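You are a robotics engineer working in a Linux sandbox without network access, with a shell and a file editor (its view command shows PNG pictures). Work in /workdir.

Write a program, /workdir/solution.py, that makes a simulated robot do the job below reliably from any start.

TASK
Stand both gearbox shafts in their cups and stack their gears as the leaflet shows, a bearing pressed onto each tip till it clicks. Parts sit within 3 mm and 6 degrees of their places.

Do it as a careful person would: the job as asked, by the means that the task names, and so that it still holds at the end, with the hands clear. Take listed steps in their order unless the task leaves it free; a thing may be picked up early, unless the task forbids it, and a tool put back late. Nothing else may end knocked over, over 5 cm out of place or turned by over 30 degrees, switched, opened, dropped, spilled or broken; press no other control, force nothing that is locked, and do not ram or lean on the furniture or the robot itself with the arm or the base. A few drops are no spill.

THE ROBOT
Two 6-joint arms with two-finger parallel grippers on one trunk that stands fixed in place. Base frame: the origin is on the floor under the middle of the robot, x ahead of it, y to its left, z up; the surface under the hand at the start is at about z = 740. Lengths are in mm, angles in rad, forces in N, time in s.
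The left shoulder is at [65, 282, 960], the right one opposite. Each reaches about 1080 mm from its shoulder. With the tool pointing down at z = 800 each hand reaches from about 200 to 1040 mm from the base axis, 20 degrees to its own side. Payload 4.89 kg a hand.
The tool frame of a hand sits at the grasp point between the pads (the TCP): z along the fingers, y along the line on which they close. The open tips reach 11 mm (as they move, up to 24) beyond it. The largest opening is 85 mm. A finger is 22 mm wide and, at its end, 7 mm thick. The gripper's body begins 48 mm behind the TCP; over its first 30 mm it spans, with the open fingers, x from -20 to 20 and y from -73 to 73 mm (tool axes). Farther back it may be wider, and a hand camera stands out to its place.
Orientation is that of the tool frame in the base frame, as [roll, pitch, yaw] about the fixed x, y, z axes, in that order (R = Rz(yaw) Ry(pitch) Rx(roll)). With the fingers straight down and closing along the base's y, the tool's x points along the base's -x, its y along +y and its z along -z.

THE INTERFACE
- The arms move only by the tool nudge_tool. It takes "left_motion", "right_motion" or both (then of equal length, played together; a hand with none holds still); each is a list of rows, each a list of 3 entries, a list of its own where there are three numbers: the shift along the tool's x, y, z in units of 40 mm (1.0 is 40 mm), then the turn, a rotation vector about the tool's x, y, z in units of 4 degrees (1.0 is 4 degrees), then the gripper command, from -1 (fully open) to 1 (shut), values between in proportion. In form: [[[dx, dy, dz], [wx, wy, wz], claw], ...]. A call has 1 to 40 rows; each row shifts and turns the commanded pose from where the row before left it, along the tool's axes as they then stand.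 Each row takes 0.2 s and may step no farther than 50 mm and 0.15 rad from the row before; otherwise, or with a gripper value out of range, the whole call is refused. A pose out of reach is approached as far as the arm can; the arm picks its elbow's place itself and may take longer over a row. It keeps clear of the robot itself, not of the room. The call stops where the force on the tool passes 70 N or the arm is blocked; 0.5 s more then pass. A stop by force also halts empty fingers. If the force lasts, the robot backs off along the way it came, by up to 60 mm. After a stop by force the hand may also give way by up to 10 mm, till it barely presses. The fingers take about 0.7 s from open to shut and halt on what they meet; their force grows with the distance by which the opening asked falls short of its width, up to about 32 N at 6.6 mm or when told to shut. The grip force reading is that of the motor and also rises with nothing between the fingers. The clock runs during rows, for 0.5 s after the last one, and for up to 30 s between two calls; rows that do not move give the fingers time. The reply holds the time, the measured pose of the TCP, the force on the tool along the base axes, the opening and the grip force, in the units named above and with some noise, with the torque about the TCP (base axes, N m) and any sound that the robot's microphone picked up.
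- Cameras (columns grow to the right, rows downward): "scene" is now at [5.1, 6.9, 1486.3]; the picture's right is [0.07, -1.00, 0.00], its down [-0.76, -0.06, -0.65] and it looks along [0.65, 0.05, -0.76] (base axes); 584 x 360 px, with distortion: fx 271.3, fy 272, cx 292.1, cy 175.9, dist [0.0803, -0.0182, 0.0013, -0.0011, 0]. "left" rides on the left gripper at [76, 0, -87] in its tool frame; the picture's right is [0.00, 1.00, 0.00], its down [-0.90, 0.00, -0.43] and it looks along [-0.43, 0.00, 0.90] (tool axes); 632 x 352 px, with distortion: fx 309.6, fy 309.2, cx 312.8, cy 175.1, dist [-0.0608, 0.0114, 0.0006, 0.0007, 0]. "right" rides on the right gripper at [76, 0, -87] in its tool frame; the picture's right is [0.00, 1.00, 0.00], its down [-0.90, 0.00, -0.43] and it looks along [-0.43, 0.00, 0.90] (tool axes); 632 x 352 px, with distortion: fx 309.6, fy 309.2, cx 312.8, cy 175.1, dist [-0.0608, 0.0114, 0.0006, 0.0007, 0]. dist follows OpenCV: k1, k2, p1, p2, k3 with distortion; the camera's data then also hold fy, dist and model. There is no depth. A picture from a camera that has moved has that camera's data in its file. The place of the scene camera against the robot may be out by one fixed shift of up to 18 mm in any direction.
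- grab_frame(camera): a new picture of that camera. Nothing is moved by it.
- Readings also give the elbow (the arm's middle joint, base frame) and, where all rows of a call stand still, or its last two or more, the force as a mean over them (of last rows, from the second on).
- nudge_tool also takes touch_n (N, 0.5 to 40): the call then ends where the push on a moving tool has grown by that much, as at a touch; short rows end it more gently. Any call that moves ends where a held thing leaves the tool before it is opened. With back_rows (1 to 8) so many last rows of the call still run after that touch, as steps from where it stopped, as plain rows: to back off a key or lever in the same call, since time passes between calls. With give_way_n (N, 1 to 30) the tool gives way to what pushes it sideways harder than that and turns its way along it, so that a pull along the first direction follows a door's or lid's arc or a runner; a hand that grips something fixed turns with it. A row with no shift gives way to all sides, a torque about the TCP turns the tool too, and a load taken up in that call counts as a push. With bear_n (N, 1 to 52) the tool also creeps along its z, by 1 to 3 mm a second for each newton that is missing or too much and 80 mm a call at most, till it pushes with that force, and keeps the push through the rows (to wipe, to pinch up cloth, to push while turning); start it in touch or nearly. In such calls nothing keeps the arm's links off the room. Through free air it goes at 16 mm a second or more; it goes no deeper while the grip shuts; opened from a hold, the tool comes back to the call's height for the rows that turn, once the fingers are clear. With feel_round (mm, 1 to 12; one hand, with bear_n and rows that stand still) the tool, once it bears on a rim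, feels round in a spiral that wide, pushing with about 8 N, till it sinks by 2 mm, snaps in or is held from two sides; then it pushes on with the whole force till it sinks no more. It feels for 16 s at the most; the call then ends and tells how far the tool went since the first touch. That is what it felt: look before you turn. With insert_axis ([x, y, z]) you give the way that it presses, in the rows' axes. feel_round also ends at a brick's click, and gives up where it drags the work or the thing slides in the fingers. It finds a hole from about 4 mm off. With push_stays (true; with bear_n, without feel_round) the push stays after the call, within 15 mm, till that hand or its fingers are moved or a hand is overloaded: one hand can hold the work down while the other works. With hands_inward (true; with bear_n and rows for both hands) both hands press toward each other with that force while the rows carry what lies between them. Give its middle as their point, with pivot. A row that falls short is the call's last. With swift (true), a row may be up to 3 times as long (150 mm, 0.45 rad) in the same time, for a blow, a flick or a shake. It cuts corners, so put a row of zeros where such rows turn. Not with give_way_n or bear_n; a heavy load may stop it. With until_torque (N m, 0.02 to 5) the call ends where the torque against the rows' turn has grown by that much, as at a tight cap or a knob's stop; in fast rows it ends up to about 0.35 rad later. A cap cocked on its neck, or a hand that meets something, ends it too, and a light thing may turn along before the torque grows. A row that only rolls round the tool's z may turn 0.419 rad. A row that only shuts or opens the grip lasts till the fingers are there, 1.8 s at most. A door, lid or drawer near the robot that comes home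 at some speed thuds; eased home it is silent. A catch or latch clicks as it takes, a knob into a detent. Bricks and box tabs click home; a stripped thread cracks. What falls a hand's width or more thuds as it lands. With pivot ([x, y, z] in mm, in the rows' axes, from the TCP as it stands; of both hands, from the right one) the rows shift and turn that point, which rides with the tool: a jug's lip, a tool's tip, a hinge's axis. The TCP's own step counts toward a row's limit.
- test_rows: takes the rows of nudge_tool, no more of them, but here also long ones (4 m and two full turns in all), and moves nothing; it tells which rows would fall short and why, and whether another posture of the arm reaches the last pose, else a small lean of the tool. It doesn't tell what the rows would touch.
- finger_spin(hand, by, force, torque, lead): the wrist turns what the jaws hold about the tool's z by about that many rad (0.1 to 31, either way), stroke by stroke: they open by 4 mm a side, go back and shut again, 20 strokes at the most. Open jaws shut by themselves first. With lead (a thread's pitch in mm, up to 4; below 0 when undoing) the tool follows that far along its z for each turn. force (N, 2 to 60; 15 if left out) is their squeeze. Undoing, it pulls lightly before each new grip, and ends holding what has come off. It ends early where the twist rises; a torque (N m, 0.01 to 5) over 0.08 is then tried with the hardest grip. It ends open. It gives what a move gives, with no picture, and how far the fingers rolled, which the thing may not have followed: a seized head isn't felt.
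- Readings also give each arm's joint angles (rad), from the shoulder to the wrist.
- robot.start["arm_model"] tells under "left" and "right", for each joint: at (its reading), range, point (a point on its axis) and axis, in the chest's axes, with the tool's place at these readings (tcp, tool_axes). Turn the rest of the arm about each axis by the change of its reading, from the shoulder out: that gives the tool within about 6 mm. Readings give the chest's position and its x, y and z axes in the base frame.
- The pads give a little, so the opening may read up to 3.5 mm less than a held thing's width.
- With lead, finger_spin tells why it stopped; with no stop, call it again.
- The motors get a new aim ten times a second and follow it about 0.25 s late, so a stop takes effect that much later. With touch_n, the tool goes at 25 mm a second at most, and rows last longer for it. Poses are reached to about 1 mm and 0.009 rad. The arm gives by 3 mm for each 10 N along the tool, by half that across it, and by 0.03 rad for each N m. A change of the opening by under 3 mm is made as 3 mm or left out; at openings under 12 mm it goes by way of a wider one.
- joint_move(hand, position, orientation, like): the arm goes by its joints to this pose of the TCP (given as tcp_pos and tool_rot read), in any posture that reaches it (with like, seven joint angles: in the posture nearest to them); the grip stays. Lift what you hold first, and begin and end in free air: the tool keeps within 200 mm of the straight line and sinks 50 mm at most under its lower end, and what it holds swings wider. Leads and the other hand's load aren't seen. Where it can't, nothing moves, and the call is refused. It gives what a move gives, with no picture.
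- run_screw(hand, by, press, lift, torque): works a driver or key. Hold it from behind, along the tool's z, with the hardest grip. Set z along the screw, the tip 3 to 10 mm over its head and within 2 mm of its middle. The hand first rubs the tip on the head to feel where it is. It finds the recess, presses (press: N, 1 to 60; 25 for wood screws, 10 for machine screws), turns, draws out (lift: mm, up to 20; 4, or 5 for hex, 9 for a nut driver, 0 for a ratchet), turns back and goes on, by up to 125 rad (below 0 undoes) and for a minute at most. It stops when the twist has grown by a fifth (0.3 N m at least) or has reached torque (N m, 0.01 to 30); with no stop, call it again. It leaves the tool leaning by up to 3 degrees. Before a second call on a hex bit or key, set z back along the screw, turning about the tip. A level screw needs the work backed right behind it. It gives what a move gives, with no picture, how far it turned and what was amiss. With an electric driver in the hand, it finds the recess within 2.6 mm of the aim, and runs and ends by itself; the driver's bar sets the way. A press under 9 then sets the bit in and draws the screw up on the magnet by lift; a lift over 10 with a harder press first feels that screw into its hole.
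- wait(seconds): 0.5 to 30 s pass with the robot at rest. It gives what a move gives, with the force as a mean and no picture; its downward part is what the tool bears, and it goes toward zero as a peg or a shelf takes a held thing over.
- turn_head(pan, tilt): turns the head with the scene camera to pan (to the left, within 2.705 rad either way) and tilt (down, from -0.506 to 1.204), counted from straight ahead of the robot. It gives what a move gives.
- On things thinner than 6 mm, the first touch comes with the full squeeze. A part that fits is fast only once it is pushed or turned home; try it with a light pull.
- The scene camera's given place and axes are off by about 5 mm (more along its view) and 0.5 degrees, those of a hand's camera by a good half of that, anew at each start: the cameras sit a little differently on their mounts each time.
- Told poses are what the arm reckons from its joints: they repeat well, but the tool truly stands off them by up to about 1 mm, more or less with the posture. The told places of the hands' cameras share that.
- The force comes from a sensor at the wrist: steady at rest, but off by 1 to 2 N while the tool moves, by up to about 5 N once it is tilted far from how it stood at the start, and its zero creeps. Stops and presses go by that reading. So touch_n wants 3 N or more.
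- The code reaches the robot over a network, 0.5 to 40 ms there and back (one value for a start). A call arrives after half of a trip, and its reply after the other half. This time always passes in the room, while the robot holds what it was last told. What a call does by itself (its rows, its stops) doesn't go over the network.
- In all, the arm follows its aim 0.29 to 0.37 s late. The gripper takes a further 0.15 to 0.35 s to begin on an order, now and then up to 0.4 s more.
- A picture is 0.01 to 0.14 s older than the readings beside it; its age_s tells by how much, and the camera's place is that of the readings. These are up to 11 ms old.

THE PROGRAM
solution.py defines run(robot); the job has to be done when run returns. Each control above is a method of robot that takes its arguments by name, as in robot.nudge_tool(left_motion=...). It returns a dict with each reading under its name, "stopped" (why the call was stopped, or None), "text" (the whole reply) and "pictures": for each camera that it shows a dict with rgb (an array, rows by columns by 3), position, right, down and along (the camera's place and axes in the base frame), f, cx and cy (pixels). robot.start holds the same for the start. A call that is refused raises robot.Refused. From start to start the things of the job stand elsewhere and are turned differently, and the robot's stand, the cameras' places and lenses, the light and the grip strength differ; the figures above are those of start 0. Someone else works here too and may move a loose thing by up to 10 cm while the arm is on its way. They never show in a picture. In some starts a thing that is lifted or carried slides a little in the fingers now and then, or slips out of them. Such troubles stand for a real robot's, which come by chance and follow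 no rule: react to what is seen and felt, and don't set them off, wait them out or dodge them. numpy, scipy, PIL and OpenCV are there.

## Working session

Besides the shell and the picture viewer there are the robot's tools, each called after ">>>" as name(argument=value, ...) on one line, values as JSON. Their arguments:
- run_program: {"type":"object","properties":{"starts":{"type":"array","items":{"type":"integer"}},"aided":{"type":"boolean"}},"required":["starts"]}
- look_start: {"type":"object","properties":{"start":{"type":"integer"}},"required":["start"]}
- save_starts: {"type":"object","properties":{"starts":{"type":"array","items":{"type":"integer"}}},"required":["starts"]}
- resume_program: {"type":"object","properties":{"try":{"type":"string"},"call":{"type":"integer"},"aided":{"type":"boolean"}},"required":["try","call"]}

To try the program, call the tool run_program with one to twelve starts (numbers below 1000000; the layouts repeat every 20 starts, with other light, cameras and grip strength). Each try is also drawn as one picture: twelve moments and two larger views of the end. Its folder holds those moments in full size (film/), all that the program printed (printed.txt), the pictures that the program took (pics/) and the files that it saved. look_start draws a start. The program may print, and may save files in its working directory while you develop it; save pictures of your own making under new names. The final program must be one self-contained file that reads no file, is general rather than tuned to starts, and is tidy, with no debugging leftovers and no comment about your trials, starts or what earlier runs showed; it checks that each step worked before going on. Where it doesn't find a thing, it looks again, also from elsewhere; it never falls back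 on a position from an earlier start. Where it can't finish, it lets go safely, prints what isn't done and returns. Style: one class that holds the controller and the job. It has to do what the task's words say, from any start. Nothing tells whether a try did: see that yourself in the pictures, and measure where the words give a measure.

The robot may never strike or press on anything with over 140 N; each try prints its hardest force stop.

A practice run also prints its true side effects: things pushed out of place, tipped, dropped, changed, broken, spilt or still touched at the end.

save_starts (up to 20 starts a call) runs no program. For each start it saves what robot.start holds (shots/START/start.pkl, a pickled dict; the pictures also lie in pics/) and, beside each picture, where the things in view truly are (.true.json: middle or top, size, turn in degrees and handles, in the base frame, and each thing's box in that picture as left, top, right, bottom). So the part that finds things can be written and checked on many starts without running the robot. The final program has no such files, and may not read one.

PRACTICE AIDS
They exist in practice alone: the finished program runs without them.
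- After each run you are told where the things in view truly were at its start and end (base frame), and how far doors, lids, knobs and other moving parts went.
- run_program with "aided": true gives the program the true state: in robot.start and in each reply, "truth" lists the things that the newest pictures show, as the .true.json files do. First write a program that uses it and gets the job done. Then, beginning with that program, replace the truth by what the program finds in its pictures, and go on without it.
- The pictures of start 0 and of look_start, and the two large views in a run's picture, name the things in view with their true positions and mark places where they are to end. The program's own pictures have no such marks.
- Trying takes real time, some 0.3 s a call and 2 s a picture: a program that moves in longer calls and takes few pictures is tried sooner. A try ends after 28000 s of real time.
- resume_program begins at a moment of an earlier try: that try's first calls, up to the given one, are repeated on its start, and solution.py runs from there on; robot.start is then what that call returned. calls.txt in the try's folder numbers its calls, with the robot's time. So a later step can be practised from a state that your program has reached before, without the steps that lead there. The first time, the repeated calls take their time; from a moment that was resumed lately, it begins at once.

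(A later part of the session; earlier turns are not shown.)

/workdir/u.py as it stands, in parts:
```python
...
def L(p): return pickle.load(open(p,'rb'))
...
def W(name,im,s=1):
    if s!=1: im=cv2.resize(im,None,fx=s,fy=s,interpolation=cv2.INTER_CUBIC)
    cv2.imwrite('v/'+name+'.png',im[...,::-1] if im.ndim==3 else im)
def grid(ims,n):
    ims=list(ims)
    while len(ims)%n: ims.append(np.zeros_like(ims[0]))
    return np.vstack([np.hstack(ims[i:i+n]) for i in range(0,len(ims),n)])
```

View /workdir/v/a.png

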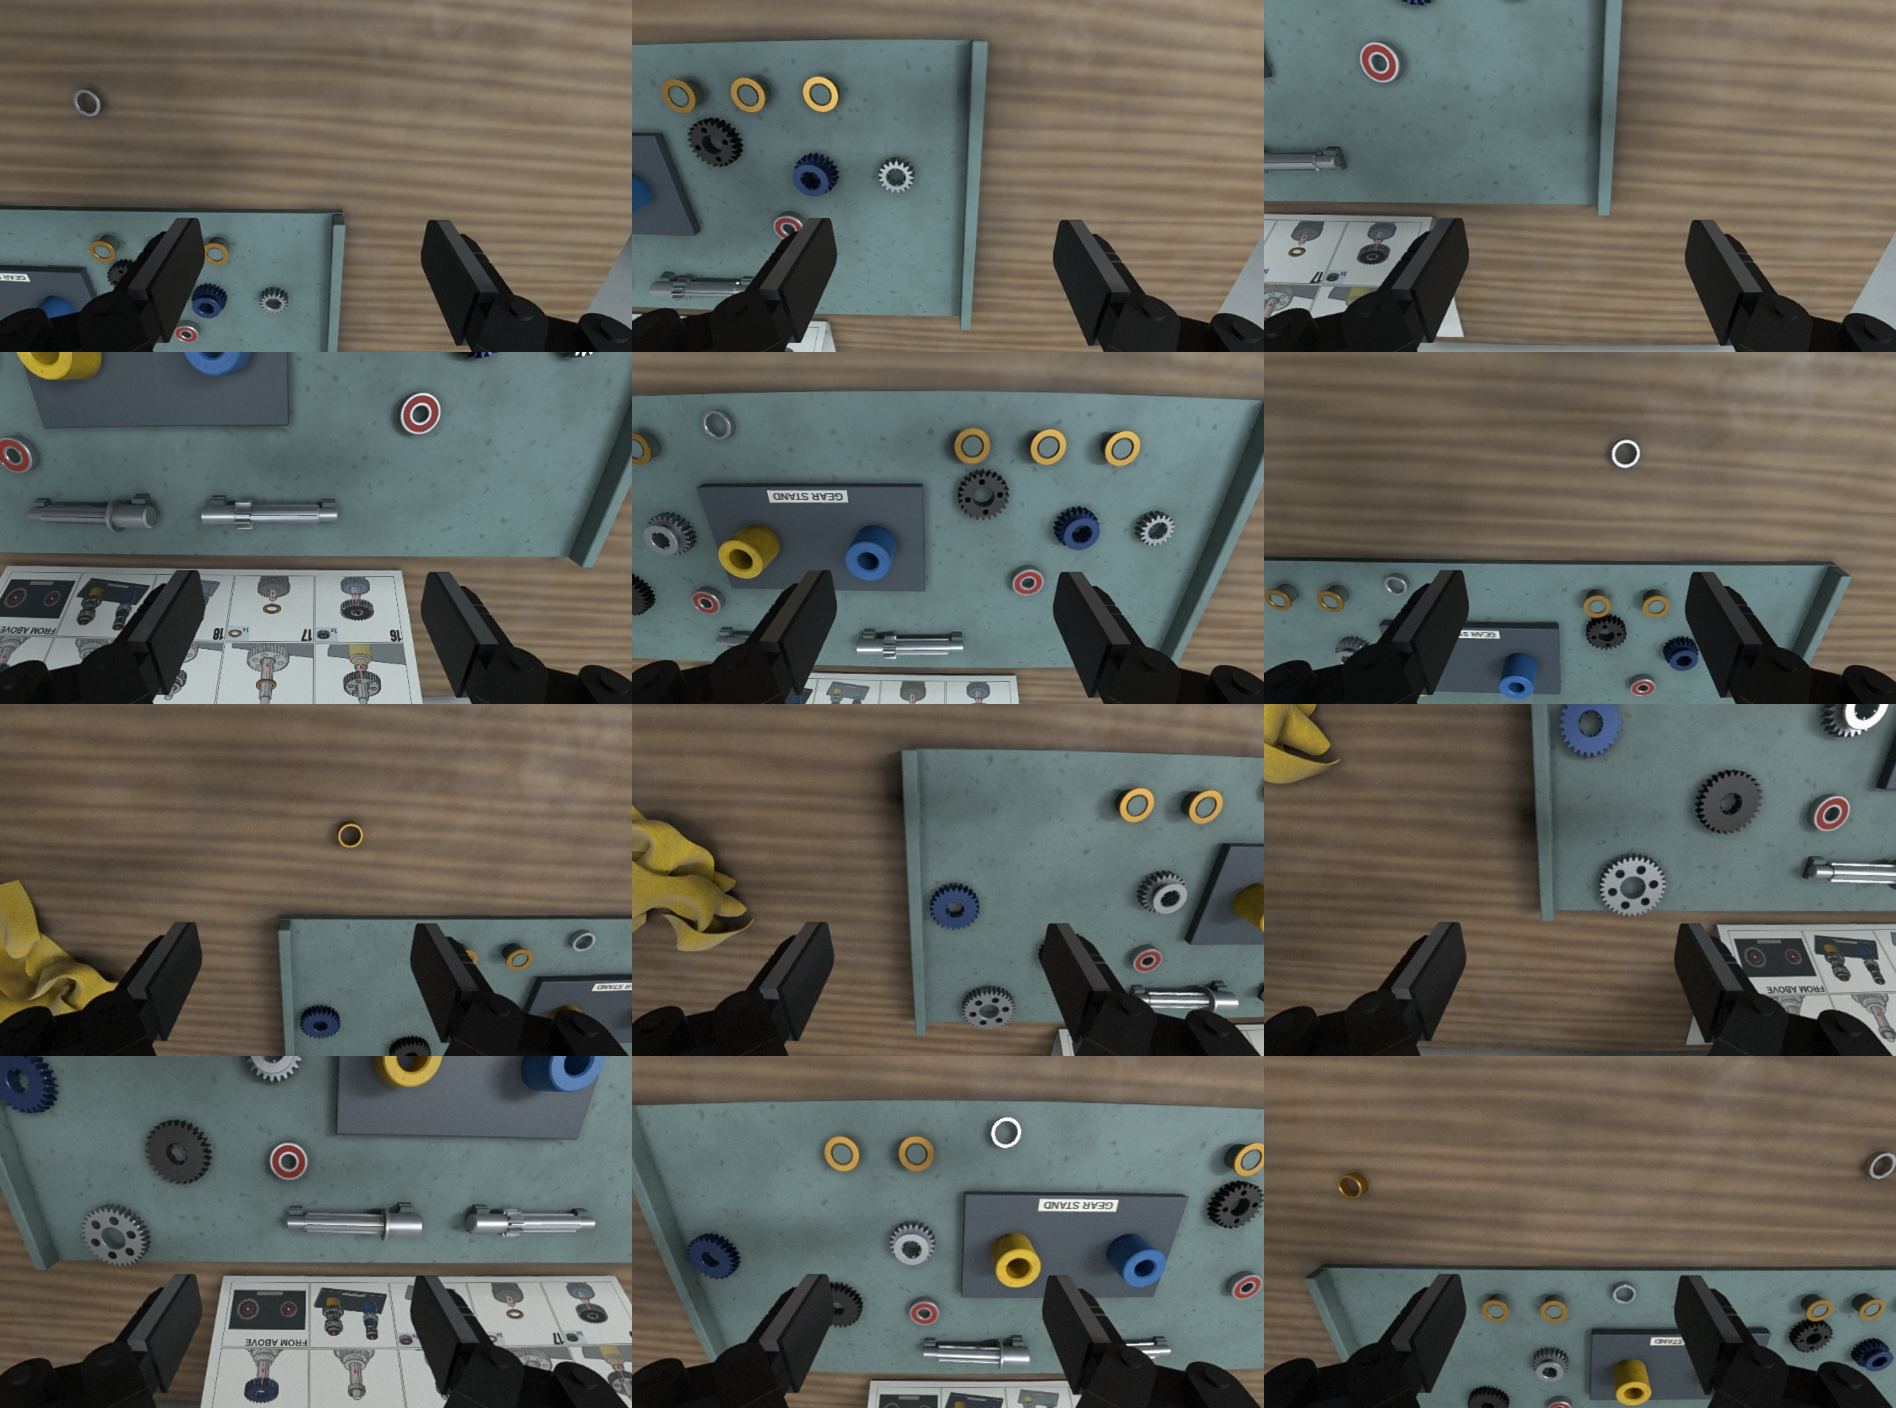

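View /workdir/v/b.png

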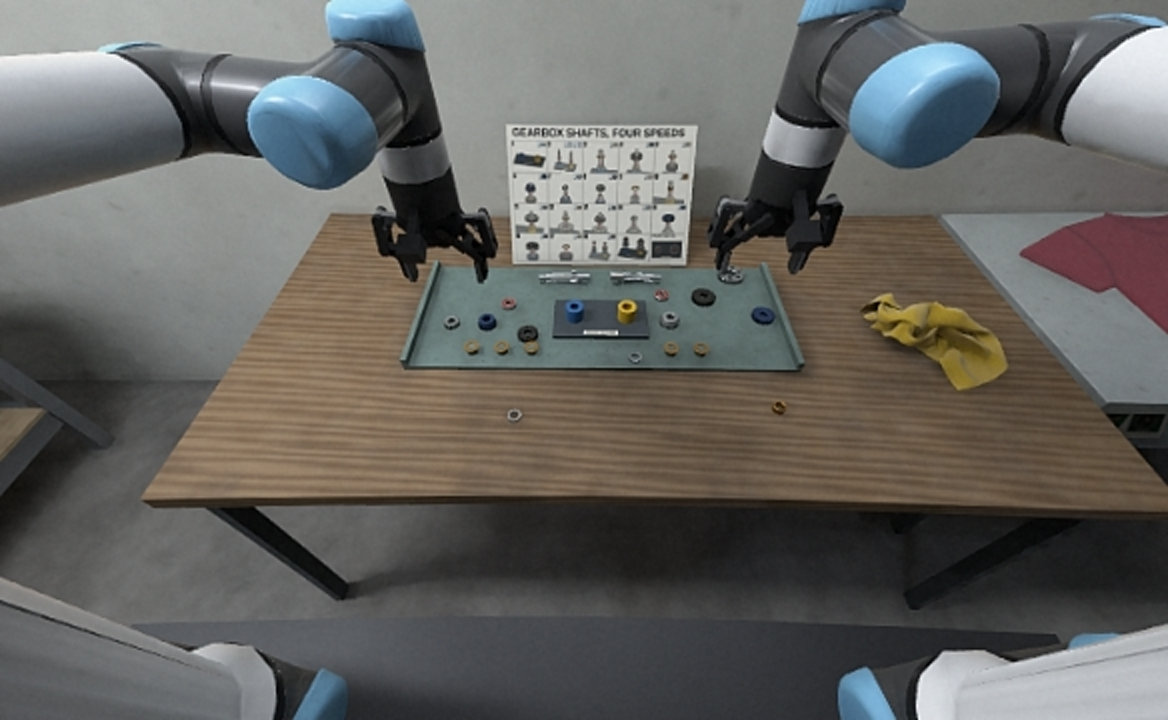

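```bash
cd /workdir; cat > t.py <<'E'
from u import *
import os
ims=[]
for n in ('pin','fla','00','01','03','04','05','07','08','10','12'):
    for k in 'bgt':
        f=f'runs/015_start1/{n}_{k}.pkl'
        ims.append(L(f)['rgb'][70:330,183:443] if os.path.exists(f) else np.zeros((260,260,3),np.uint8))
W('a',grid(ims,6))
E
python t.py; cat runs/015_start1/printed.txt | head -30
```

```text
pin 848.0 822.0; fla 849.0 822.0; SLIP 00 thrust washer [-2. -1. -1.] 1 27.9
SLIP 02 thrust washer [-2. -1. -1.] 2 27.9
BADGRIP necked gear 0.0 {'name': 'necked gear', 'centre': [757.0, 260.0, 759.0], 'size': [38.0, 38.0, 20.0], 'yaw': -88.0, 'tilt': 0, 'foot_top_z': [749.0, 769.0]}
SLIP 03 necked gear [  -5. -202. -140.] 0 0.0
SLIP 07 gear bush [-2.  1.  1.] 0 22.5
SLIP 08 large drilled gear [-3.  1.  0.] 0 60.5
SLIP 09 thrust washer [-2.  1.  0.] 1 27.9
SLIP 10 necked gear [-3.  1.  0.] 0 41.6
SLIP 11 shaft collar [-2.  1.  0.] 0 23.9
SLIP 12 plain gear [-2.  2.  6.] 1 46.8
SLIP 13 large plain gear [ 0.  3. 17.] 5 52.5
no thrust washer
no shaft bearing
```

View /workdir/v/a.png

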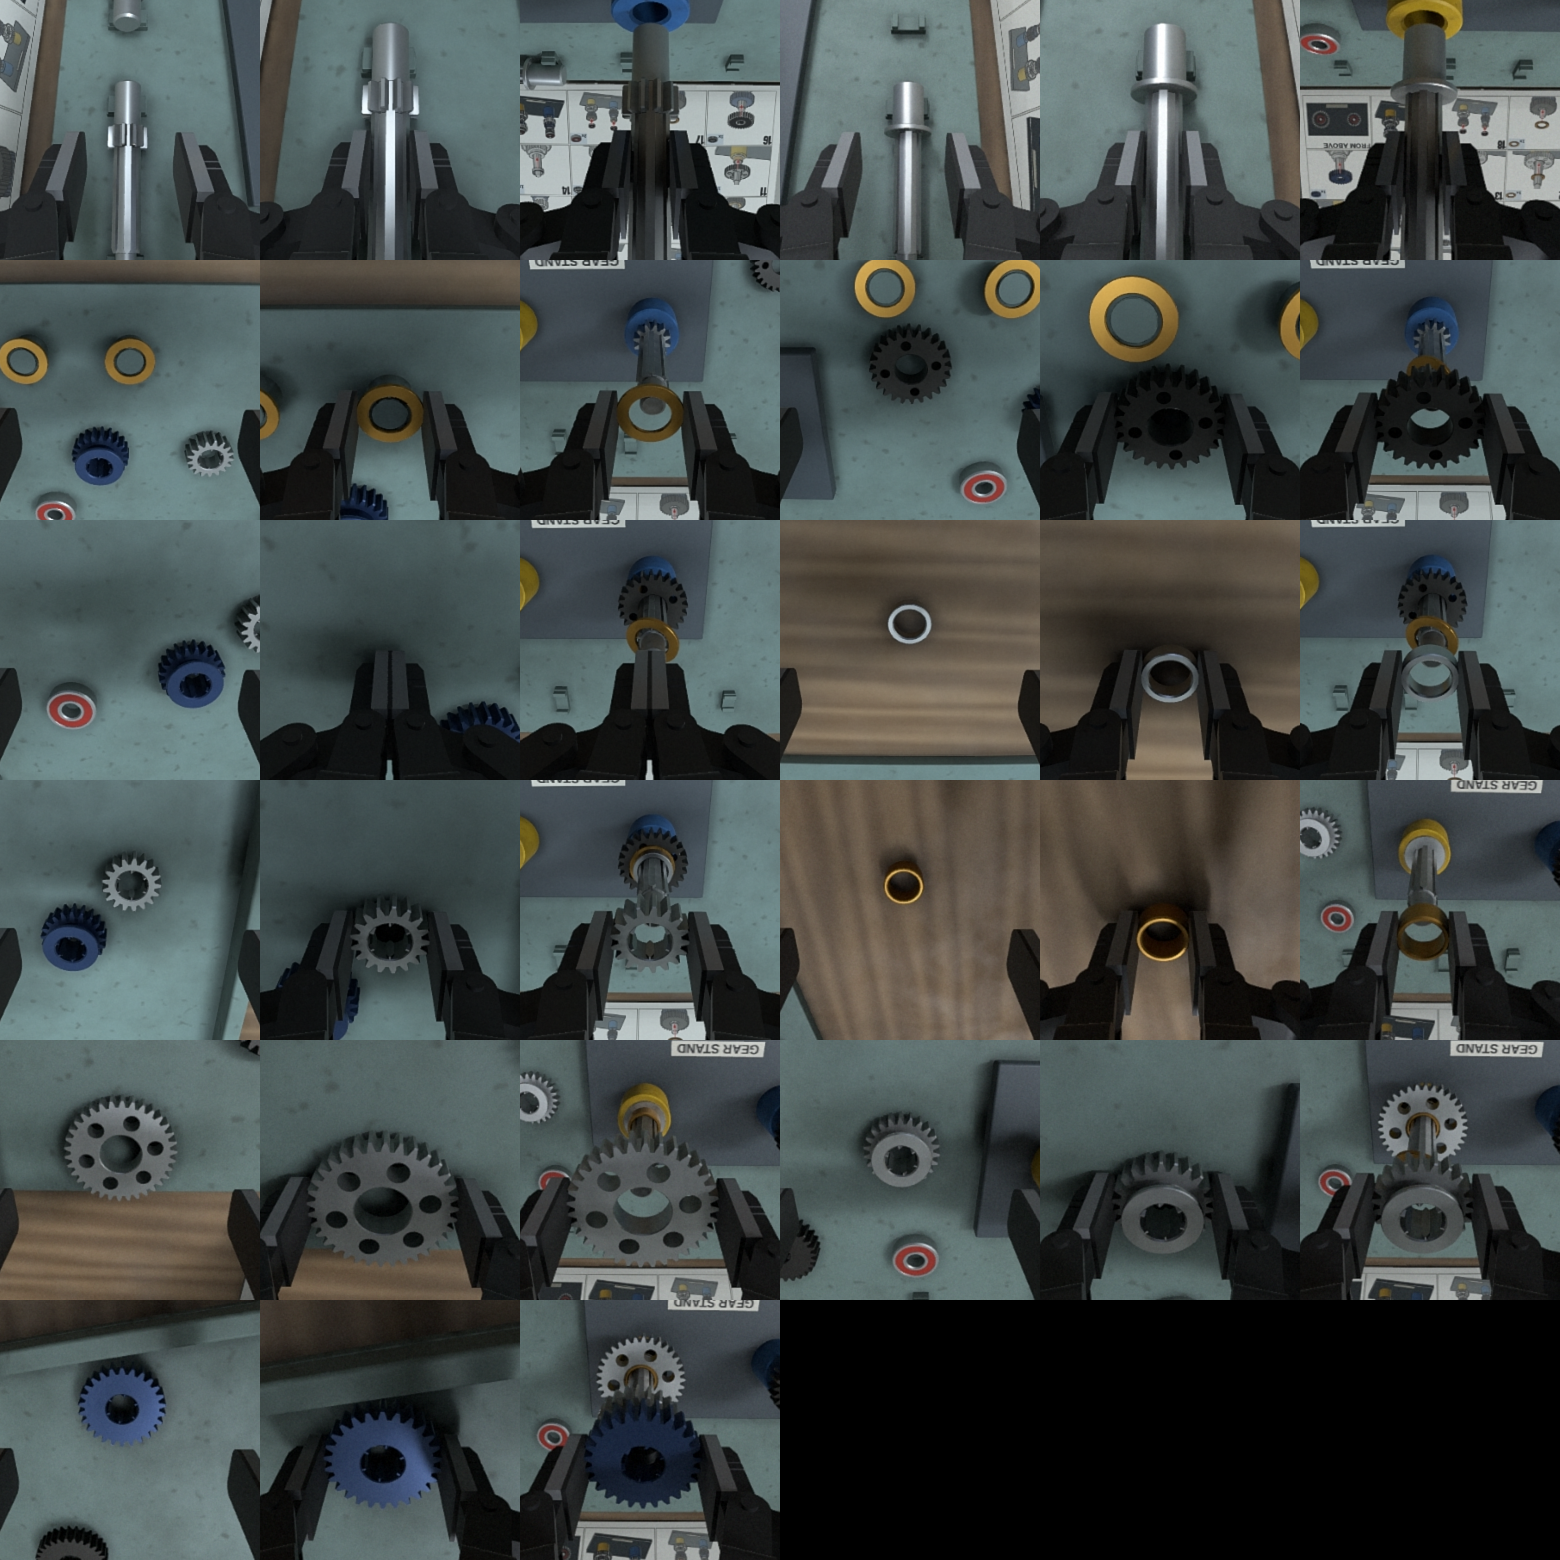

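```bash
cd /workdir; cat > vis.py <<'E'
import numpy as np, cv2, pickle
from types import SimpleNamespace as NS
from scipy.spatial.transform import Rotation as Rot
from scipy.optimize import least_squares
from u import L,W,grid
DOWN=np.diag([-1.,1.,-1.]); UP=np.array([0,0,1.])
C0=Rot.from_euler('xyz',[-25.5,0,90],degrees=True).as_matrix(); P0=np.array([76,0,-87.])
def turn(v): return cv2.Rodrigues(np.radians(np.array(v,float)))[0]
def reach(w): return 24.3-57.15+np.sqrt(57.15**2-(w/2-5.5)**2)
def hand_boxes(w):
    t=reach(w); a=w/2
    half=[((-11,a,t-38),(11,a+7.5,t)),((-8,a+5,t-50),(8,a+14,t-12)),((-14,a+3,t-62),(14,a+24,t-38)),((-20,max(a-8,0),-78),(20,73,t-55))]
    return np.array(half+[((l[0],-h[1],l[2]),(h[0],-l[1],h[2])) for l,h in half],float)
def corners(b): return np.array([[b[i,0],b[j,1],b[k,2]] for i in (0,1) for j in (0,1) for k in (0,1)])
if __name__=='__main__':
    ims=[]
    for f in ('03_g','04_g','08_g','04_b'):
        p=L(f'runs/015_start1/{f}.pkl'); im=cv2.resize((255*(p['rgb']/255.)**.5).astype(np.uint8),None,fx=1.5,fy=1.5)
        K=np.array([[p['f'],0,p['cx']],[0,p['fy'],p['cy']],[0,0,1]])
        for b in hand_boxes(p['w'])[:4]:
            X=(corners(b)-P0)@C0
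            uv=cv2.projectPoints(X,np.zeros(3),np.zeros(3),K,p['dist'])[0][:,0]*1.5
            cv2.polylines(im,[cv2.convexHull(uv.astype(np.int32))],True,(255,0,0))
        ims.append(im[200:])
    W('a',grid(ims,2))
E
python vis.py
```

```text
(no output)
```

View /workdir/v/a.png

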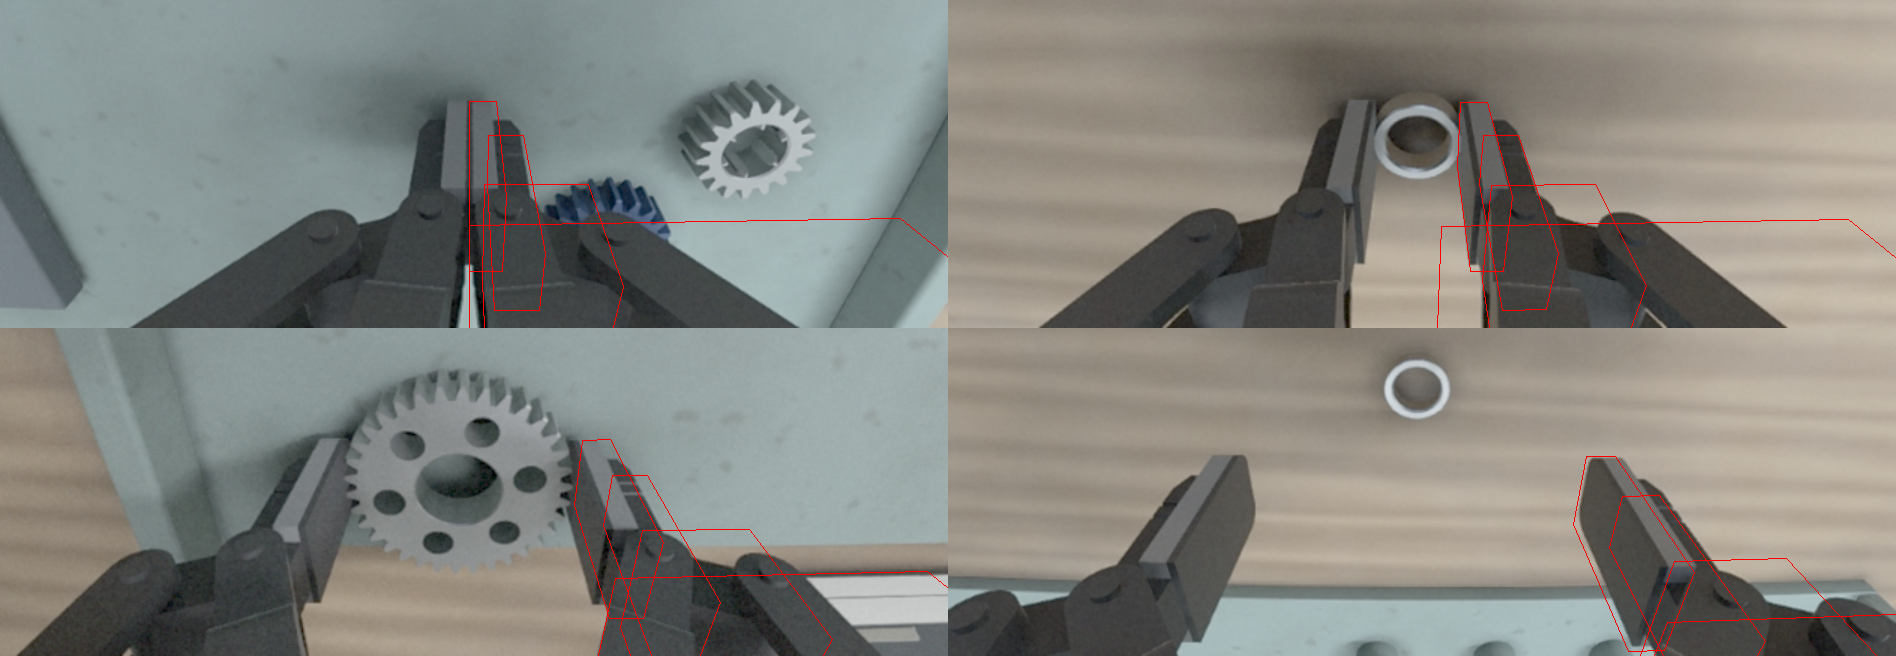

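```bash
cd /workdir; cat > vis.py <<'E'
import numpy as np, cv2, pickle, itertools
from types import SimpleNamespace as NS
from scipy.spatial.transform import Rotation as Rot
from scipy.optimize import least_squares
from u import L,W,grid
DOWN=np.diag([-1.,1.,-1.]); UP=np.array([0,0,1.]); EYE=np.eye(3)
C0=Rot.from_euler('xyz',[-25.5,0,90],degrees=True).as_matrix(); P0=np.array([76,0,-87.])
def turn(v): return cv2.Rodrigues(np.radians(np.array(v,float)))[0]
def reach(w): return 24.3-57.15+np.sqrt(57.15**2-(w/2-5.5)**2)
def hand_boxes(w):
    t=reach(w); a=w/2
    half=[((-11,a,t-38),(11,a+7.5,t)),((-7,a+5,t-45),(7,a+13.5,t-4)),((-14,a+1,t-70),(14,a+20,t-37)),((-16,a+1,-78),(16,min(a+48,73),t-47))]
    return np.array(half+[((l[0],-h[1],l[2]),(h[0],-l[1],h[2])) for l,h in half],float)
def corners(b): return np.array(list(itertools.product(*b.T)))
Z=2
def mkview(p,mount):
    K=np.array([[p['f'],0,p['cx']],[0,p['fy'],p['cy']],[0,0,1]]); K2=np.diag([Z,Z,1])@K
    h,w=p['rgb'].shape[:2]
    mx,my=cv2.initUndistortRectifyMap(K,np.array(p['dist']),None,K2,(w*Z,h*Z),cv2.CV_32FC1)
    rgb=cv2.remap(p['rgb'],mx,my,cv2.INTER_CUBIC,borderMode=cv2.BORDER_REPLICATE)
    im=cv2.GaussianBlur(np.log(rgb.astype(np.float32)+40),(0,0),1.2)
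    gx=cv2.Scharr(im,-1,1,0)/32; gy=cv2.Scharr(im,-1,0,1)/32
    xx,yy,xy=[np.einsum('ijk,ijk->ij',a,b) for a,b in((gx,gx),(gy,gy),(gx,gy))]
    e=xx+yy; noise=np.median(e[::4,::4])
    free=np.ones(e.shape,np.float32)
    for b in hand_boxes(p['w']):
        X=(corners(b)-P0-mount[:3])@(C0@turn(mount[3:]))@K2.T
        cv2.fillConvexPoly(free,cv2.convexHull((X[:,:2]/X[:,2:]).astype(np.int32)),0)
    s=free/(e+6*noise+4e-5)
    field=np.dstack([(xx-yy)*s,2*xy*s,np.sqrt(e),free]).astype(np.float32)
    return NS(rgb=rgb,field=field,K=K2,tcp=p['tcp'],R=p['R'],mount=mount,noise=noise,truth=p.get('truth'),w=p['w'])
def eye(v): return v.tcp+v.R@(P0+v.mount[:3])
def axes(v): return v.R@C0@turn(v.mount[3:])
def project(v,X):
    q=(X-eye(v))@(axes(v)@v.K.T); return q[...,:2]/np.maximum(q[...,2:],1)
def cast(v,uv,z):
    r=np.concatenate([uv,np.ones_like(uv[...,:1])],-1)@(axes(v)@np.linalg.inv(v.K)).T; e=eye(v)
    return e+r*((z-e[2])/r[...,2:])
def sample(im,uv):
    return cv2.remap(im,np.ascontiguousarray(uv,np.float32),None,cv2.INTER_LINEAR)
def radius(r,teeth,th):
    if not teeth: return r+0*th
    return r-np.interp(np.abs((th*teeth/(2*np.pi)+.5)%1-.5),[.10,.38],[0,3.7])
def outline(kind,e):
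    P=[];T=[]
    lo,hi=kind.steps[0][1],kind.steps[-1][2]
    rims=[(r,z,n) for r,z0,z1,n in kind.steps for z in (z0,z1)]+[(kind.bore,z,0) for z in (lo,hi) if kind.bore]
    for r,z,n in rims:
        th=(np.arange(n)[:,None]+[0,.18,.3,.5,.7,.82]).ravel()*2*np.pi/n if n else np.linspace(0,2*np.pi,int(5*r),endpoint=False)
        a,b=[np.c_[radius(r,n,t)*np.cos(t),radius(r,n,t)*np.sin(t),z+0*t] for t in (th,th+1e-4)]
        P.append(a);T.append(b-a)
    for r,z0,z1,n in kind.steps:
        d=np.hypot(*e[:2])
        if d>r+.3*abs(e[2]-z0) and not n:
            for t in np.arctan2(e[1],e[0])+np.array([1,-1])*np.arccos(r/d):
                z=np.arange(z0+1,z1-.5,1.3*np.linalg.norm(e-[0,0,z0])/d)
                P.append(np.c_[r*np.cos(t)+0*z,r*np.sin(t)+0*z,z]); T.append(np.tile(UP,(len(z),1)))
    P=np.vstack(P);T=np.vstack(T); T/=np.linalg.norm(T,axis=1)[:,None]
    d=e-P; d/=np.linalg.norm(d,axis=1)[:,None]
    Q=P[:,None]+d[:,None]*np.geomspace(.7,40,28)[:,None]; q=np.hypot(Q[...,0],Q[...,1])
    hid=np.zeros(len(P),bool)
    for r,z0,z1,n in kind.steps: hid|=((q<r+.25)&(q>kind.bore-.25)&(Q[...,2]>z0)&(Q[...,2]<z1)).any(1)&((T[:,2]==0)|(P[:,2]<z0)|(P[:,2]>z1))
    return P[~hid],T[~hid]
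def seen(v,kind,p,R):
    P,T=kind.outline(kind,R.T@(eye(v)-p)) if hasattr(kind,'outline') else outline(kind,R.T@(eye(v)-p))
    X=P@R.T+p; uv=project(v,X); d=project(v,X+.1*T@R.T)-uv
    n=np.c_[-d[:,1],d[:,0]]/(np.linalg.norm(d,axis=1)[:,None]+1e-12)
    return P,uv,n,np.c_[n[:,0]**2-n[:,1]**2,2*n[:,0]*n[:,1]]
def scores(views,kind,p,R,shifts):
    s=0;c=0;tot=0
    for v in views:
        P,uv,n,dd=seen(v,kind,p,R)
        f=sample(v.field,project(v,P@R.T+p+shifts[:,None]))
        s=s+np.einsum('mnk,nk->m',f[...,:2],dd); c=c+f[...,3].sum(1); tot+=len(P)
    return s/np.maximum(c,.6*tot)
def lattice(span,step):
    ax=[np.linspace(-s,s,2*int(np.ceil(s/step))+1) for s in span]
    return np.stack(np.meshgrid(*ax,indexing='ij'),-1).reshape(-1,len(span))
def trace(v,kind,p,R,span):
    P,uv,n,dd=seen(v,kind,p,R); st=np.linspace(-span,span,41)
    f=sample(v.field,uv[:,None]+st[:,None]*n[:,None])
    al=np.maximum(np.einsum('nmk,nk->nm',f[...,:2],dd),0); m=cv2.blur(f[...,2],(3,1))
    pk=np.zeros_like(m,bool); pk[:,1:-1]=(m[:,1:-1]>m[:,:-2])&(m[:,1:-1]>=m[:,2:])
    g=pk*al**2; k=(g*np.sqrt(m)*np.exp(-(st/span)**2)).argmax(1); i=np.arange(len(P))
    return P,n,(uv*n).sum(1)+st[k],g[i,k]
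def refine(views,kind,p,R,loose,frame=EYE,spans=(5,4,3,2.5)):
    loose=np.array(loose,float); free=np.flatnonzero(loose); x=np.zeros(6)
    def pose(x): return p+frame@x[:3], turn(frame@x[3:])@R
    for span in spans:
        obs=[trace(v,kind,*pose(x),span) for v in views]; w0=np.concatenate([o[3] for o in obs])
        def res(x):
            q,S=pose(x); return np.concatenate([(project(v,P@S.T+q)*n).sum(1)-t for v,(P,n,t,_) in zip(views,obs)])
        r=res(x); J=np.stack([(res(x+.01*np.eye(6)[i])-r)/.01 for i in free],1); d=np.zeros(len(free))
        for c in (span/2,span/3,span/4):
            w=w0/(1+((r+J@d)/c)**2)/10
            d=-np.linalg.solve(J.T@(J*w[:,None])+np.diag(loose[free]**-2),J.T@(w*r)+x[free]/loose[free]**2)
        x[free]+=d
    q,S=pose(x)
    vis=sum(sample(v.field,project(v,o[0]@S.T+q)[None])[0,:,3].sum() for v,o in zip(views,obs))
    return NS(p=q,R=S,x=x,kind=kind,score=float((w0*np.exp(-((r+J@d)/1.5)**2)).sum()/max(vis,.6*len(r))))
def draw(v,kind,p,R,half=60,zoom=2):
    P,uv,n,dd=seen(v,kind,p,R); c=(uv.min(0)+uv.max(0))/2
    M=np.array([[zoom,0,zoom*(half-c[0])],[0,zoom,zoom*(half-c[1])]])
    im=cv2.warpAffine((255*(v.rgb/255.)**.6).astype(np.uint8),M,(int(2*half*zoom),)*2,flags=cv2.INTER_CUBIC)
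    for q in np.round(uv*zoom+M[:,2]).astype(int):
        if 0<=q.min() and q.max()<im.shape[0]: im[q[1],q[0]]=(255,0,255)
    return im
def ring(name,D,H,bore,teeth=0,neck=False,col='steel'):
    steps=[(D/2,-H,-8,teeth),(13,-8,-3,0),(16,-3,0,0)] if neck else [(D/2,-H,0,teeth)]
    return NS(name=name,D=D,H=H,bore=bore/2,teeth=teeth,steps=steps,col=col)
CUPS=[ring('blue cup',38,30,21.5),ring('yellow cup',38,30,23.5)]
WASHER=ring('washer',28,2,17.5,col='bronze');DRILL=ring('drilled',44,12,18,24,col='dark');BNECK=ring('blue necked',38.5,20,17.5,21,True,'blue');COLLAR=ring('collar',24,8,18)
SMALL=ring('small',32,12,17.5,17);BUSH=ring('bush',22,12,17.5,col='bronze');LDRILL=ring('large drilled',61,12,23,34);SNECK=ring('steel necked',42,20,17.5,24,True)
PLAIN=ring('plain',47,12,17.5,25,col='blue');LPLAIN=ring('large plain',52,12,17.5,28,col='dark');BEARING=ring('bearing',32,10,12.5,col='red')
SEQ=[WASHER,DRILL,WASHER,BNECK,COLLAR,SMALL,WASHER,BUSH,LDRILL,WASHER,SNECK,COLLAR,PLAIN,LPLAIN]
KINDS=[WASHER,DRILL,BNECK,COLLAR,SMALL,BUSH,LDRILL,SNECK,PLAIN,LPLAIN,BEARING]
def search(views,kind,p,Rs,span,step=1.,frame=EYE):
    sh=lattice(span,step)@frame.T; best=None
    for R in Rs:
        for ph in (np.arange(4)*90/kind.teeth if kind.teeth else [0]):
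            S=R@turn([0,0,ph]); s=scores(views,kind,p,S,sh); k=s.argmax()
            if best is None or s[k]>best[0]: best=(s[k],p+sh[k],S)
    return best
def inview(v,p,m=60):
    uv=project(v,p); h,w=v.field.shape[:2]
    return m<uv[0]<w-m and m<uv[1]<h-m and v.field[int(uv[1]),int(uv[0]),3]>0
def origin(s):
    T=L(f'runs/015_start{s}/cal_left0.pkl')['truth']+L(f'runs/015_start{s}/sv_left1.pkl')['truth']; ws=[t['centre'] for t in T if 'washer' in t['name']]
    return np.array([ws[0][0]+90,max(w[1] for w in ws)-260,0.])
E
cat > t.py <<'E'
from vis import *
import time
M={}
for s in (1,4,6,8,10,13,16,18):
    o=origin(s)
    for h in ('left','right'):
        t0=time.time(); m=np.zeros(6)
        names=[f'cal_{h}{i}' for i in range(5)]+[f'sv_{h}{i}' for i in (1,4)]
        V=[mkview(L(f'runs/015_start{s}/{n}.pkl'),m) for n in names]
        LM=[(CUPS[0],o+[0,55,793]),(CUPS[1],o+[0,-55,793])]+[(WASHER,o+[-90,y,765]) for y in (140,200,260,-140,-200)]
        obs=[]
        for v in V:
            for j,(k,p) in enumerate(LM):
                if not inview(v,p): continue
                sc,q,R=search([v],k,p,[EYE],(7,7,0)); f=refine([v],k,q,R,[5,5,0,0,0,0])
                if f.score>.4: obs.append((v,j,project(v,f.p),f.score))
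        def res(x):
            m[:]=x[:6]
            return np.r_[np.concatenate([(cast(v,uv,LM[j][1][2]+x[8+(j<2)])-LM[j][1])[:2]-x[6:8] for v,j,uv,_ in obs]),x[8]*.1]
        r=least_squares(res,np.zeros(10),loss='soft_l1',f_scale=.2); res(r.x); M[s,h]=m.copy()
        print(s,h,len(obs),np.round(r.x,2),'sd %.2f sc %.2f noise %.5f t %.1f'%(r.fun.std(),np.mean([o_[3] for o_ in obs]),V[0].noise,time.time()-t0))
pickle.dump(M,open('mounts.pkl','wb'))
E
python t.py
```

```text
1 left 19 [-2.54 -0.1   2.14 -0.59  0.01 -0.34  0.04  0.48  0.01 -0.84] sd 0.14 sc 0.63 noise 0.00006 t 0.7
1 right 12 [-1.21  2.74 -2.6   0.15  0.07 -0.29  0.01 -0.16  0.11 -0.5 ] sd 0.13 sc 0.59 noise 0.00011 t 0.6
4 left 13 [-0.4  -3.15 -2.17  0.13  0.24  0.    0.12  0.09  0.17 -0.53] sd 0.11 sc 0.65 noise 0.00005 t 0.5
4 right 12 [ 1.78  2.88 -2.63 -0.13  0.1   0.03  0.13 -0.06  0.15 -0.51] sd 0.11 sc 0.58 noise 0.00008 t 0.5
6 left 11 [ 0.63  1.26  5.34 -0.24 -0.22 -0.27 -0.27  0.28  0.06 -0.61] sd 0.13 sc 0.53 noise 0.00005 t 0.6
6 right 10 [ 1.46 -1.27 -2.76  0.39 -0.1   0.12 -0.21  0.59 -0.06 -0.82] sd 0.08 sc 0.60 noise 0.00016 t 0.6
8 left 13 [ 0.37 -1.61 -2.92 -0.08  0.18 -0.48  0.09 -0.25 -0.06 -0.35] sd 0.14 sc 0.61 noise 0.00007 t 0.6
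8 right 15 [-0.2   1.61  4.88 -0.16 -0.13 -0.22  0.54  0.    0.07 -0.95] sd 0.31 sc 0.54 noise 0.00003 t 0.7
10 left 8 [ 2.0654e+02  5.4453e+02 -4.4400e+00 -3.2000e-01  1.6000e-01  1.2000e-01
 -2.0241e+02  5.4215e+02  0.0000e+00 -1.1400e+00] sd 0.11 sc 0.66 noise 0.00003 t 0.6
10 right 15 [-0.75 -0.03  1.29  0.04  0.23 -0.02 -0.27 -0.34 -0.07 -0.99] sd 0.17 sc 0.60 noise 0.00004 t 0.4
13 left 12 [-5.09 -0.28  8.45 -0.14  0.06  0.01  0.03 -0.4   0.01  0.59] sd 0.24 sc 0.52 noise 0.00006 t 0.5
13 right 8 [-0.87 -1.84 -3.65 -0.13 -0.17  0.14  0.16  0.25  0.03 -0.77] sd 0.10 sc 0.62 noise 0.00006 t 0.5
16 left 18 [-2.78 -1.95  0.56  0.36  0.2   0.18  0.43 -0.27  0.25 -0.06] sd 0.27 sc 0.60 noise 0.00003 t 0.5
16 right 9 [ 0.82 -1.94  4.28 -0.02  0.16 -0.17  0.13  0.27 -0.06  0.07] sd 0.20 sc 0.50 noise 0.00009 t 0.5
18 left 16 [ 0.26  1.8   2.59 -0.03 -0.25  0.14 -0.22 -0.75 -0.12 -1.38] sd 0.23 sc 0.60 noise 0.00010 t 0.5
18 right 15 [ 2.59  0.05  0.24  0.25  0.16  0.37 -0.18  0.73  0.13 -1.11] sd 0.17 sc 0.63 noise 0.00006 t 0.5
```

```bash
cd /workdir; cat > t2.py <<'E'
from vis import *
M=L('mounts.pkl'); ims=[]
for s,h in((1,'left'),(13,'left'),(16,'right')):
    o=origin(s); m=M[s,h]
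    V=[mkview(L(f'runs/015_start{s}/{n}.pkl'),m) for n in [f'cal_{h}0',f'cal_{h}2',f'sv_{h}4']]
    LM=[(CUPS[0],o+[0,55,793]),(CUPS[1],o+[0,-55,793]),(WASHER,o+[-90,140*(1 if h=='left' else -1),765])]
    for v,j in ((0,0),(0,1),(1,0),(1,1),(0,2),(2,2)):
        v=V[v];k,p=LM[j]
        sc,q,R=search([v],k,p,[EYE],(7,7,0)); f=refine([v],k,q,R,[5,5,0,0,0,0]); print(round(sc,2),round(f.score,2),np.round(f.p-p,1))
        ims.append(draw(v,k,f.p,f.R,110,1.4))
W('a',grid(ims,6))
E
python t2.py
```

```text
0.69 0.54 [-0.2  0.3  0. ]
0.74 0.56 [-0.2  0.8  0. ]
0.78 0.53 [-0.1 -0.2  0. ]
0.94 0.86 [-0.1  0.3  0. ]
0.52 0.39 [0.2 0.8 0. ]
0.95 0.86 [0.1 0.4 0. ]
0.69 0.51 [-0.7 -0.1  0. ]
0.76 0.61 [-0.8  0.7  0. ]
0.72 0.49 [-0.6 -0.6  0. ]
0.92 0.86 [-0.7 -0.1  0. ]
0.34 0.23 [-0.3  0.3  0. ]
0.93 0.79 [ 0.2 -0.2  0. ]
0.67 0.44 [-0.8  0.1  0. ]
0.74 0.52 [-0.7  0.5  0. ]
0.75 0.37 [-0.1 -0.5  0. ]
0.9 0.72 [-0.2 -0.1  0. ]
0.66 0.5 [-0.4  0.2  0. ]
0.94 0.83 [0.1 0.1 0. ]
```

View /workdir/v/a.png

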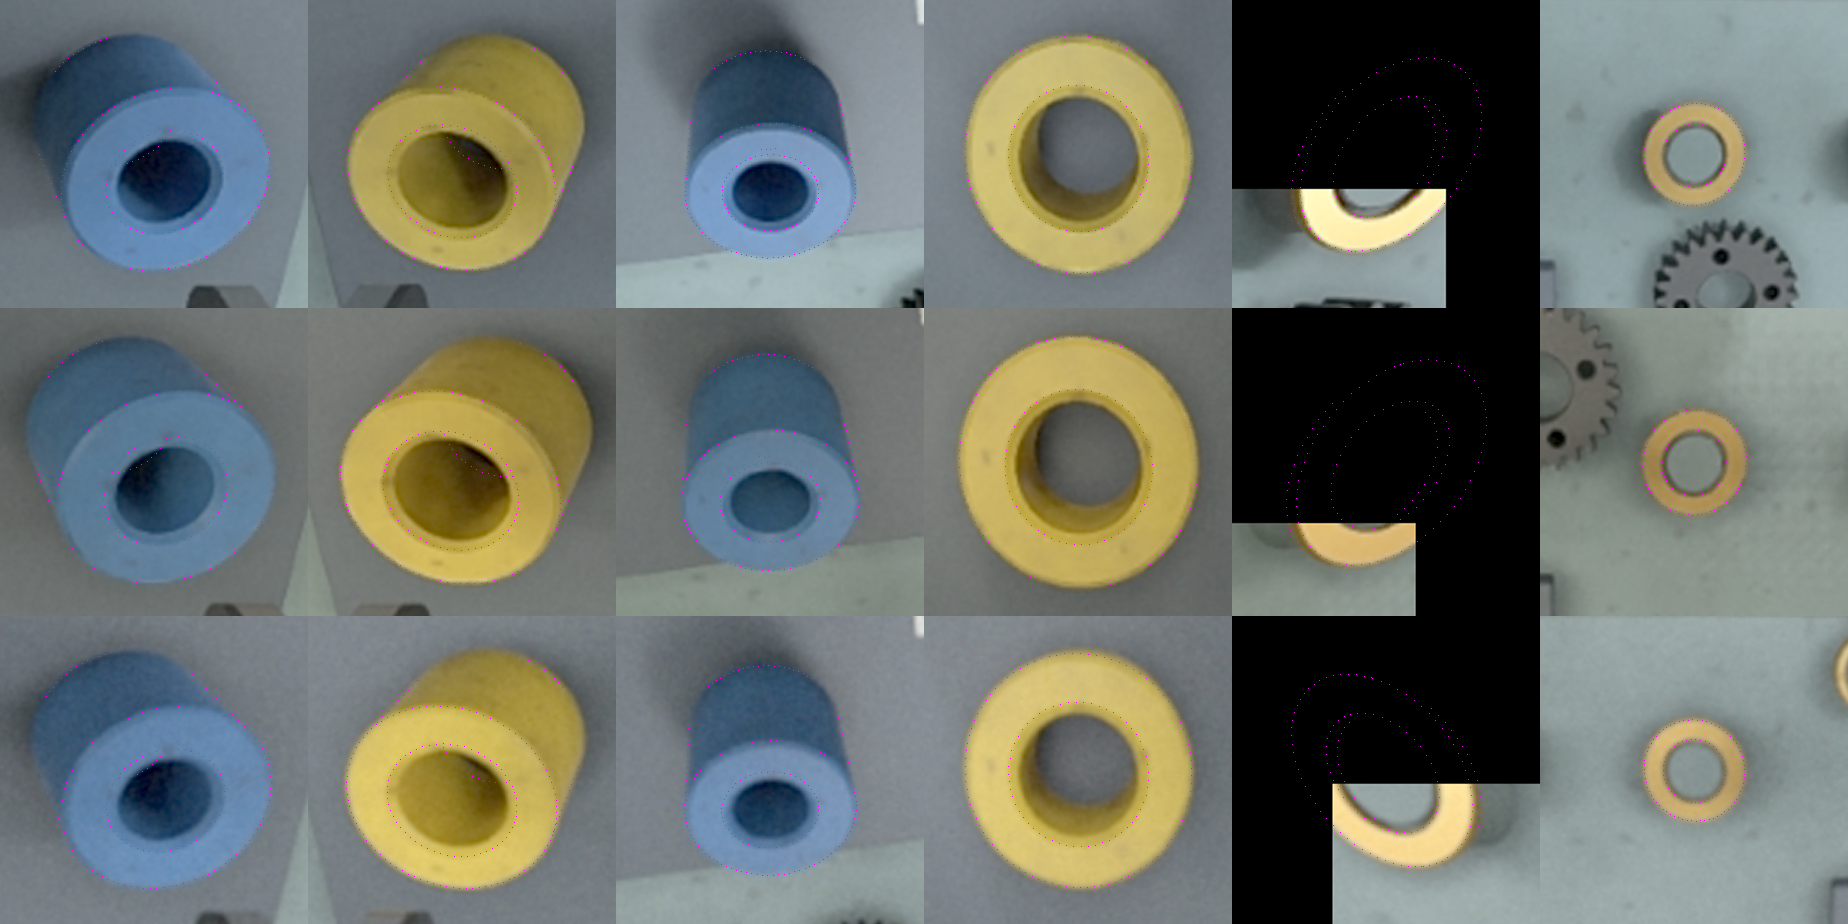

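```bash
cd /workdir; sed -i 's/if f.score>.4: obs/if f.score>.3: obs/; s/x\[8\]\*.1\]/x[8]*.1,x[:3]*.01]/' t.py; python t.py | cut -c1-110; cat > ds.py <<'E'
from vis import *
import os
M=L('mounts.pkl'); STARTS=(1,4,6,8,10,13,16,18)
def tpose(t):
    c=np.array(t['centre']); R=turn([0,-t['tilt'],0]); return c+R[:,2]*t['size'][2]/2,R
def match(t,k): return abs(t['size'][0]-k.D)<1 and abs(t['size'][2]-k.H)<1
def parts(tags='ab'):
    for s in STARTS:
        for i,k in enumerate(SEQ):
            h='left' if i<7 else 'right'
            fs=[f'runs/015_start{s}/{i:02d}_{t}.pkl' for t in tags]
            if not all(map(os.path.exists,fs)): continue
            V=[mkview(L(f),M[s,h]) for f in fs]
            ts=[min([t for t in v.truth if match(t,k)],key=lambda t:np.linalg.norm((t['centre']-V[-1].tcp)[:2 if tags[0]=='a' else 3]),default=None) for v in V]
            if any(t is None for t in ts): continue
            yield s,i,k,V,ts
E
cat > t2.py <<'E'
from ds import *
acc={}
rs=np.arange(4,33,.125); zs=np.arange(3,-34,-.125)
def prof(v,k,p):
    th=np.linspace(0,2*np.pi,40,endpoint=False); e=np.c_[np.cos(th),np.sin(th),0*th]; t=np.c_[-e[:,1],e[:,0],0*th]
    out=0
    for a,b in zip(e,t):
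        X=p+rs[None,:,None]*a+zs[:,None,None]*UP; uv=project(v,X); d=project(v,X+.1*b)-uv; d/=np.linalg.norm(d,axis=2)[...,None]
        f=sample(v.field,uv); out=out+np.sqrt(f[...,2])*np.maximum(0,f[...,0]*(d[...,1]**2-d[...,0]**2)-2*f[...,1]*d[...,0]*d[...,1])
    acc[k.name]=acc.get(k.name,0)+out
E={}
for s,i,k,V,ts in parts():
    if ts[0]['centre']!=ts[1]['centre'] or ts[0]['tilt']: continue
    p,R=tpose(ts[0]); sc,q,S=search(V,k,p,[R],(5,5,0)); f=refine(V,k,q,S,[5,5,3,0,0,5 if k.teeth else 0])
    E.setdefault(k.name,[]).append(np.r_[f.p-p,sc,f.score])
    for v in V: prof(v,k,np.r_[f.p[:2],p[2]])
for s in STARTS:
    o=origin(s)
    for i in range(5):
        v=mkview(L(f'runs/015_start{s}/cal_left{i}.pkl'),M[s,'left'])
        for k,p in [(CUPS[0],o+[0,55,793]),(CUPS[1],o+[0,-55,793])]: prof(v,k,p)
for n,e in E.items(): e=np.array(e); print(n,len(e),'mean',e.mean(0).round(2),'max',abs(e[:,:3]).max(0).round(2),'min',e[:,3:].min(0).round(2))
ims=[]
for n,a in acc.items():
    im=cv2.applyColorMap((255*a/a.max()).astype(np.uint8),cv2.COLORMAP_TURBO)[...,::-1].copy(); im=cv2.resize(im,None,fx=1.5,fy=1.5)
    for r in range(5,33,5): im[::4,int((r-4)*12)]=255; cv2.putText(im,str(r),(int((r-4)*12),430),0,.4,(255,255,255))
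    for z in range(0,-34,-4): im[int((3-z)*12),::4]=255
    cv2.putText(im,n,(3,12),0,.5,(255,255,255)); ims.append(im)
W('a',grid(ims,6))
E
python t2.py
```

```text
1 left 19 [-2.54 -0.1   2.12 -0.59  0.01 -0.34  0.04  0.48  0.03 -0.81] sd 0.13 sc 0.63 noise 0.00006 t 0.7
1 right 15 [-0.92  3.06 -2.63  0.06  0.   -0.33  0.11 -0.22  0.06 -0.48] sd 0.14 sc 0.54 noise 0.00011 t 0.6
4 left 16 [-0.23 -3.2  -2.06  0.07  0.24 -0.02  0.21 -0.02  0.09 -0.71] sd 0.12 sc 0.60 noise 0.00005 t 0.5
4 right 16 [ 2.13  3.23 -2.85 -0.19  0.    0.02  0.12 -0.21  0.13 -0.42] sd 0.17 sc 0.51 noise 0.00008 t 0.5
6 left 18 [ 0.36  1.35  5.33 -0.21 -0.32 -0.24 -0.28 -0.02  0.24 -0.09] sd 0.22 sc 0.46 noise 0.00005 t 0.5
6 right 14 [ 2.12 -1.02 -3.01  0.21 -0.19  0.07 -0.1   0.37 -0.   -0.52] sd 0.15 sc 0.53 noise 0.00016 t 0.5
8 left 15 [ 0.46 -1.49 -2.84 -0.11  0.16 -0.5   0.15 -0.31 -0.11 -0.49] sd 0.25 sc 0.58 noise 0.00007 t 0.5
8 right 17 [-0.15  1.63  4.93 -0.18 -0.13 -0.23  0.53 -0.01  0.09 -0.98] sd 0.31 sc 0.52 noise 0.00003 t 0.5
10 left 14 [ 4.33  2.75 -4.72 -0.38  0.12  0.09 -0.22  0.19  0.09 -0.32] sd 0.19 sc 0.53 noise 0.00003 t 0.5
10 right 17 [-0.98  0.03  1.19  0.12  0.23 -0.01 -0.31 -0.31 -0.05 -1.02] sd 0.21 sc 0.57 noise 0.00004 t 0.5
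13 left 18 [-5.14 -0.92  8.14 -0.05  0.18  0.02 -0.31 -0.26  0.2   0.58] sd 0.33 sc 0.46 noise 0.00006 t 0.5
13 right 12 [-0.86 -1.54 -3.62 -0.11 -0.22  0.15  0.11  0.31 -0.06 -0.69] sd 0.13 sc 0.53 noise 0.00006 t 0.5
16 left 18 [-2.78 -1.95  0.55  0.36  0.2   0.18  0.43 -0.27  0.26 -0.05] sd 0.26 sc 0.60 noise 0.00003 t 0.8
16 right 15 [ 1.43 -2.46  5.15 -0.21  0.32 -0.13  0.04  0.27 -0.03 -0.74] sd 0.31 sc 0.45 noise 0.00009 t 0.7
18 left 18 [ 0.77  1.87  2.59 -0.19 -0.26  0.14 -0.1  -0.77  0.07 -0.98] sd 0.26 sc 0.58 noise 0.00010 t 0.7
18 right 17 [ 2.38  0.14  0.04  0.32  0.15  0.38 -0.23  0.76  0.27 -1.04] sd 0.25 sc 0.59 noise 0.00006 t 0.8
washer 29 mean [-0.12 -0.02  0.17  0.95  0.78] max [0.87 0.67 1.23] min [0.91 0.7 ]
drilled 7 mean [-0.08 -0.05  0.34  0.65  0.61] max [0.5  0.51 0.87] min [0.53 0.56]
collar 14 mean [ 0.01 -0.19 -0.66  0.91  0.74] max [1.16 0.81 1.87] min [0.87 0.65]
small 8 mean [-0.27 -0.21  0.39  0.77  0.67] max [1.12 0.65 1.09] min [0.59 0.6 ]
bush 8 mean [-0.12  0.16 -0.62  0.91  0.57] max [1.   0.51 1.74] min [0.87 0.48]
large drilled 8 mean [-0.22  0.19 -0.13  0.81  0.72] max [0.9  1.02 1.47] min [0.68 0.62]
steel necked 8 mean [-0.04  0.29 -0.46  0.55  0.36] max [0.33 1.28 1.01] min [0.53 0.34]
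plain 8 mean [-0.18 -0.09 -0.37  0.42  0.29] max [1.45 1.11 1.89] min [0.38 0.27]
large plain 8 mean [ 0.42 -0.39 -1.4   0.41  0.25] max [0.77 1.61 2.26] min [0.35 0.21]
blue necked 7 mean [-0.22 -0.2  -0.36  0.65  0.46] max [0.68 0.5  0.88] min [0.6  0.44]
```

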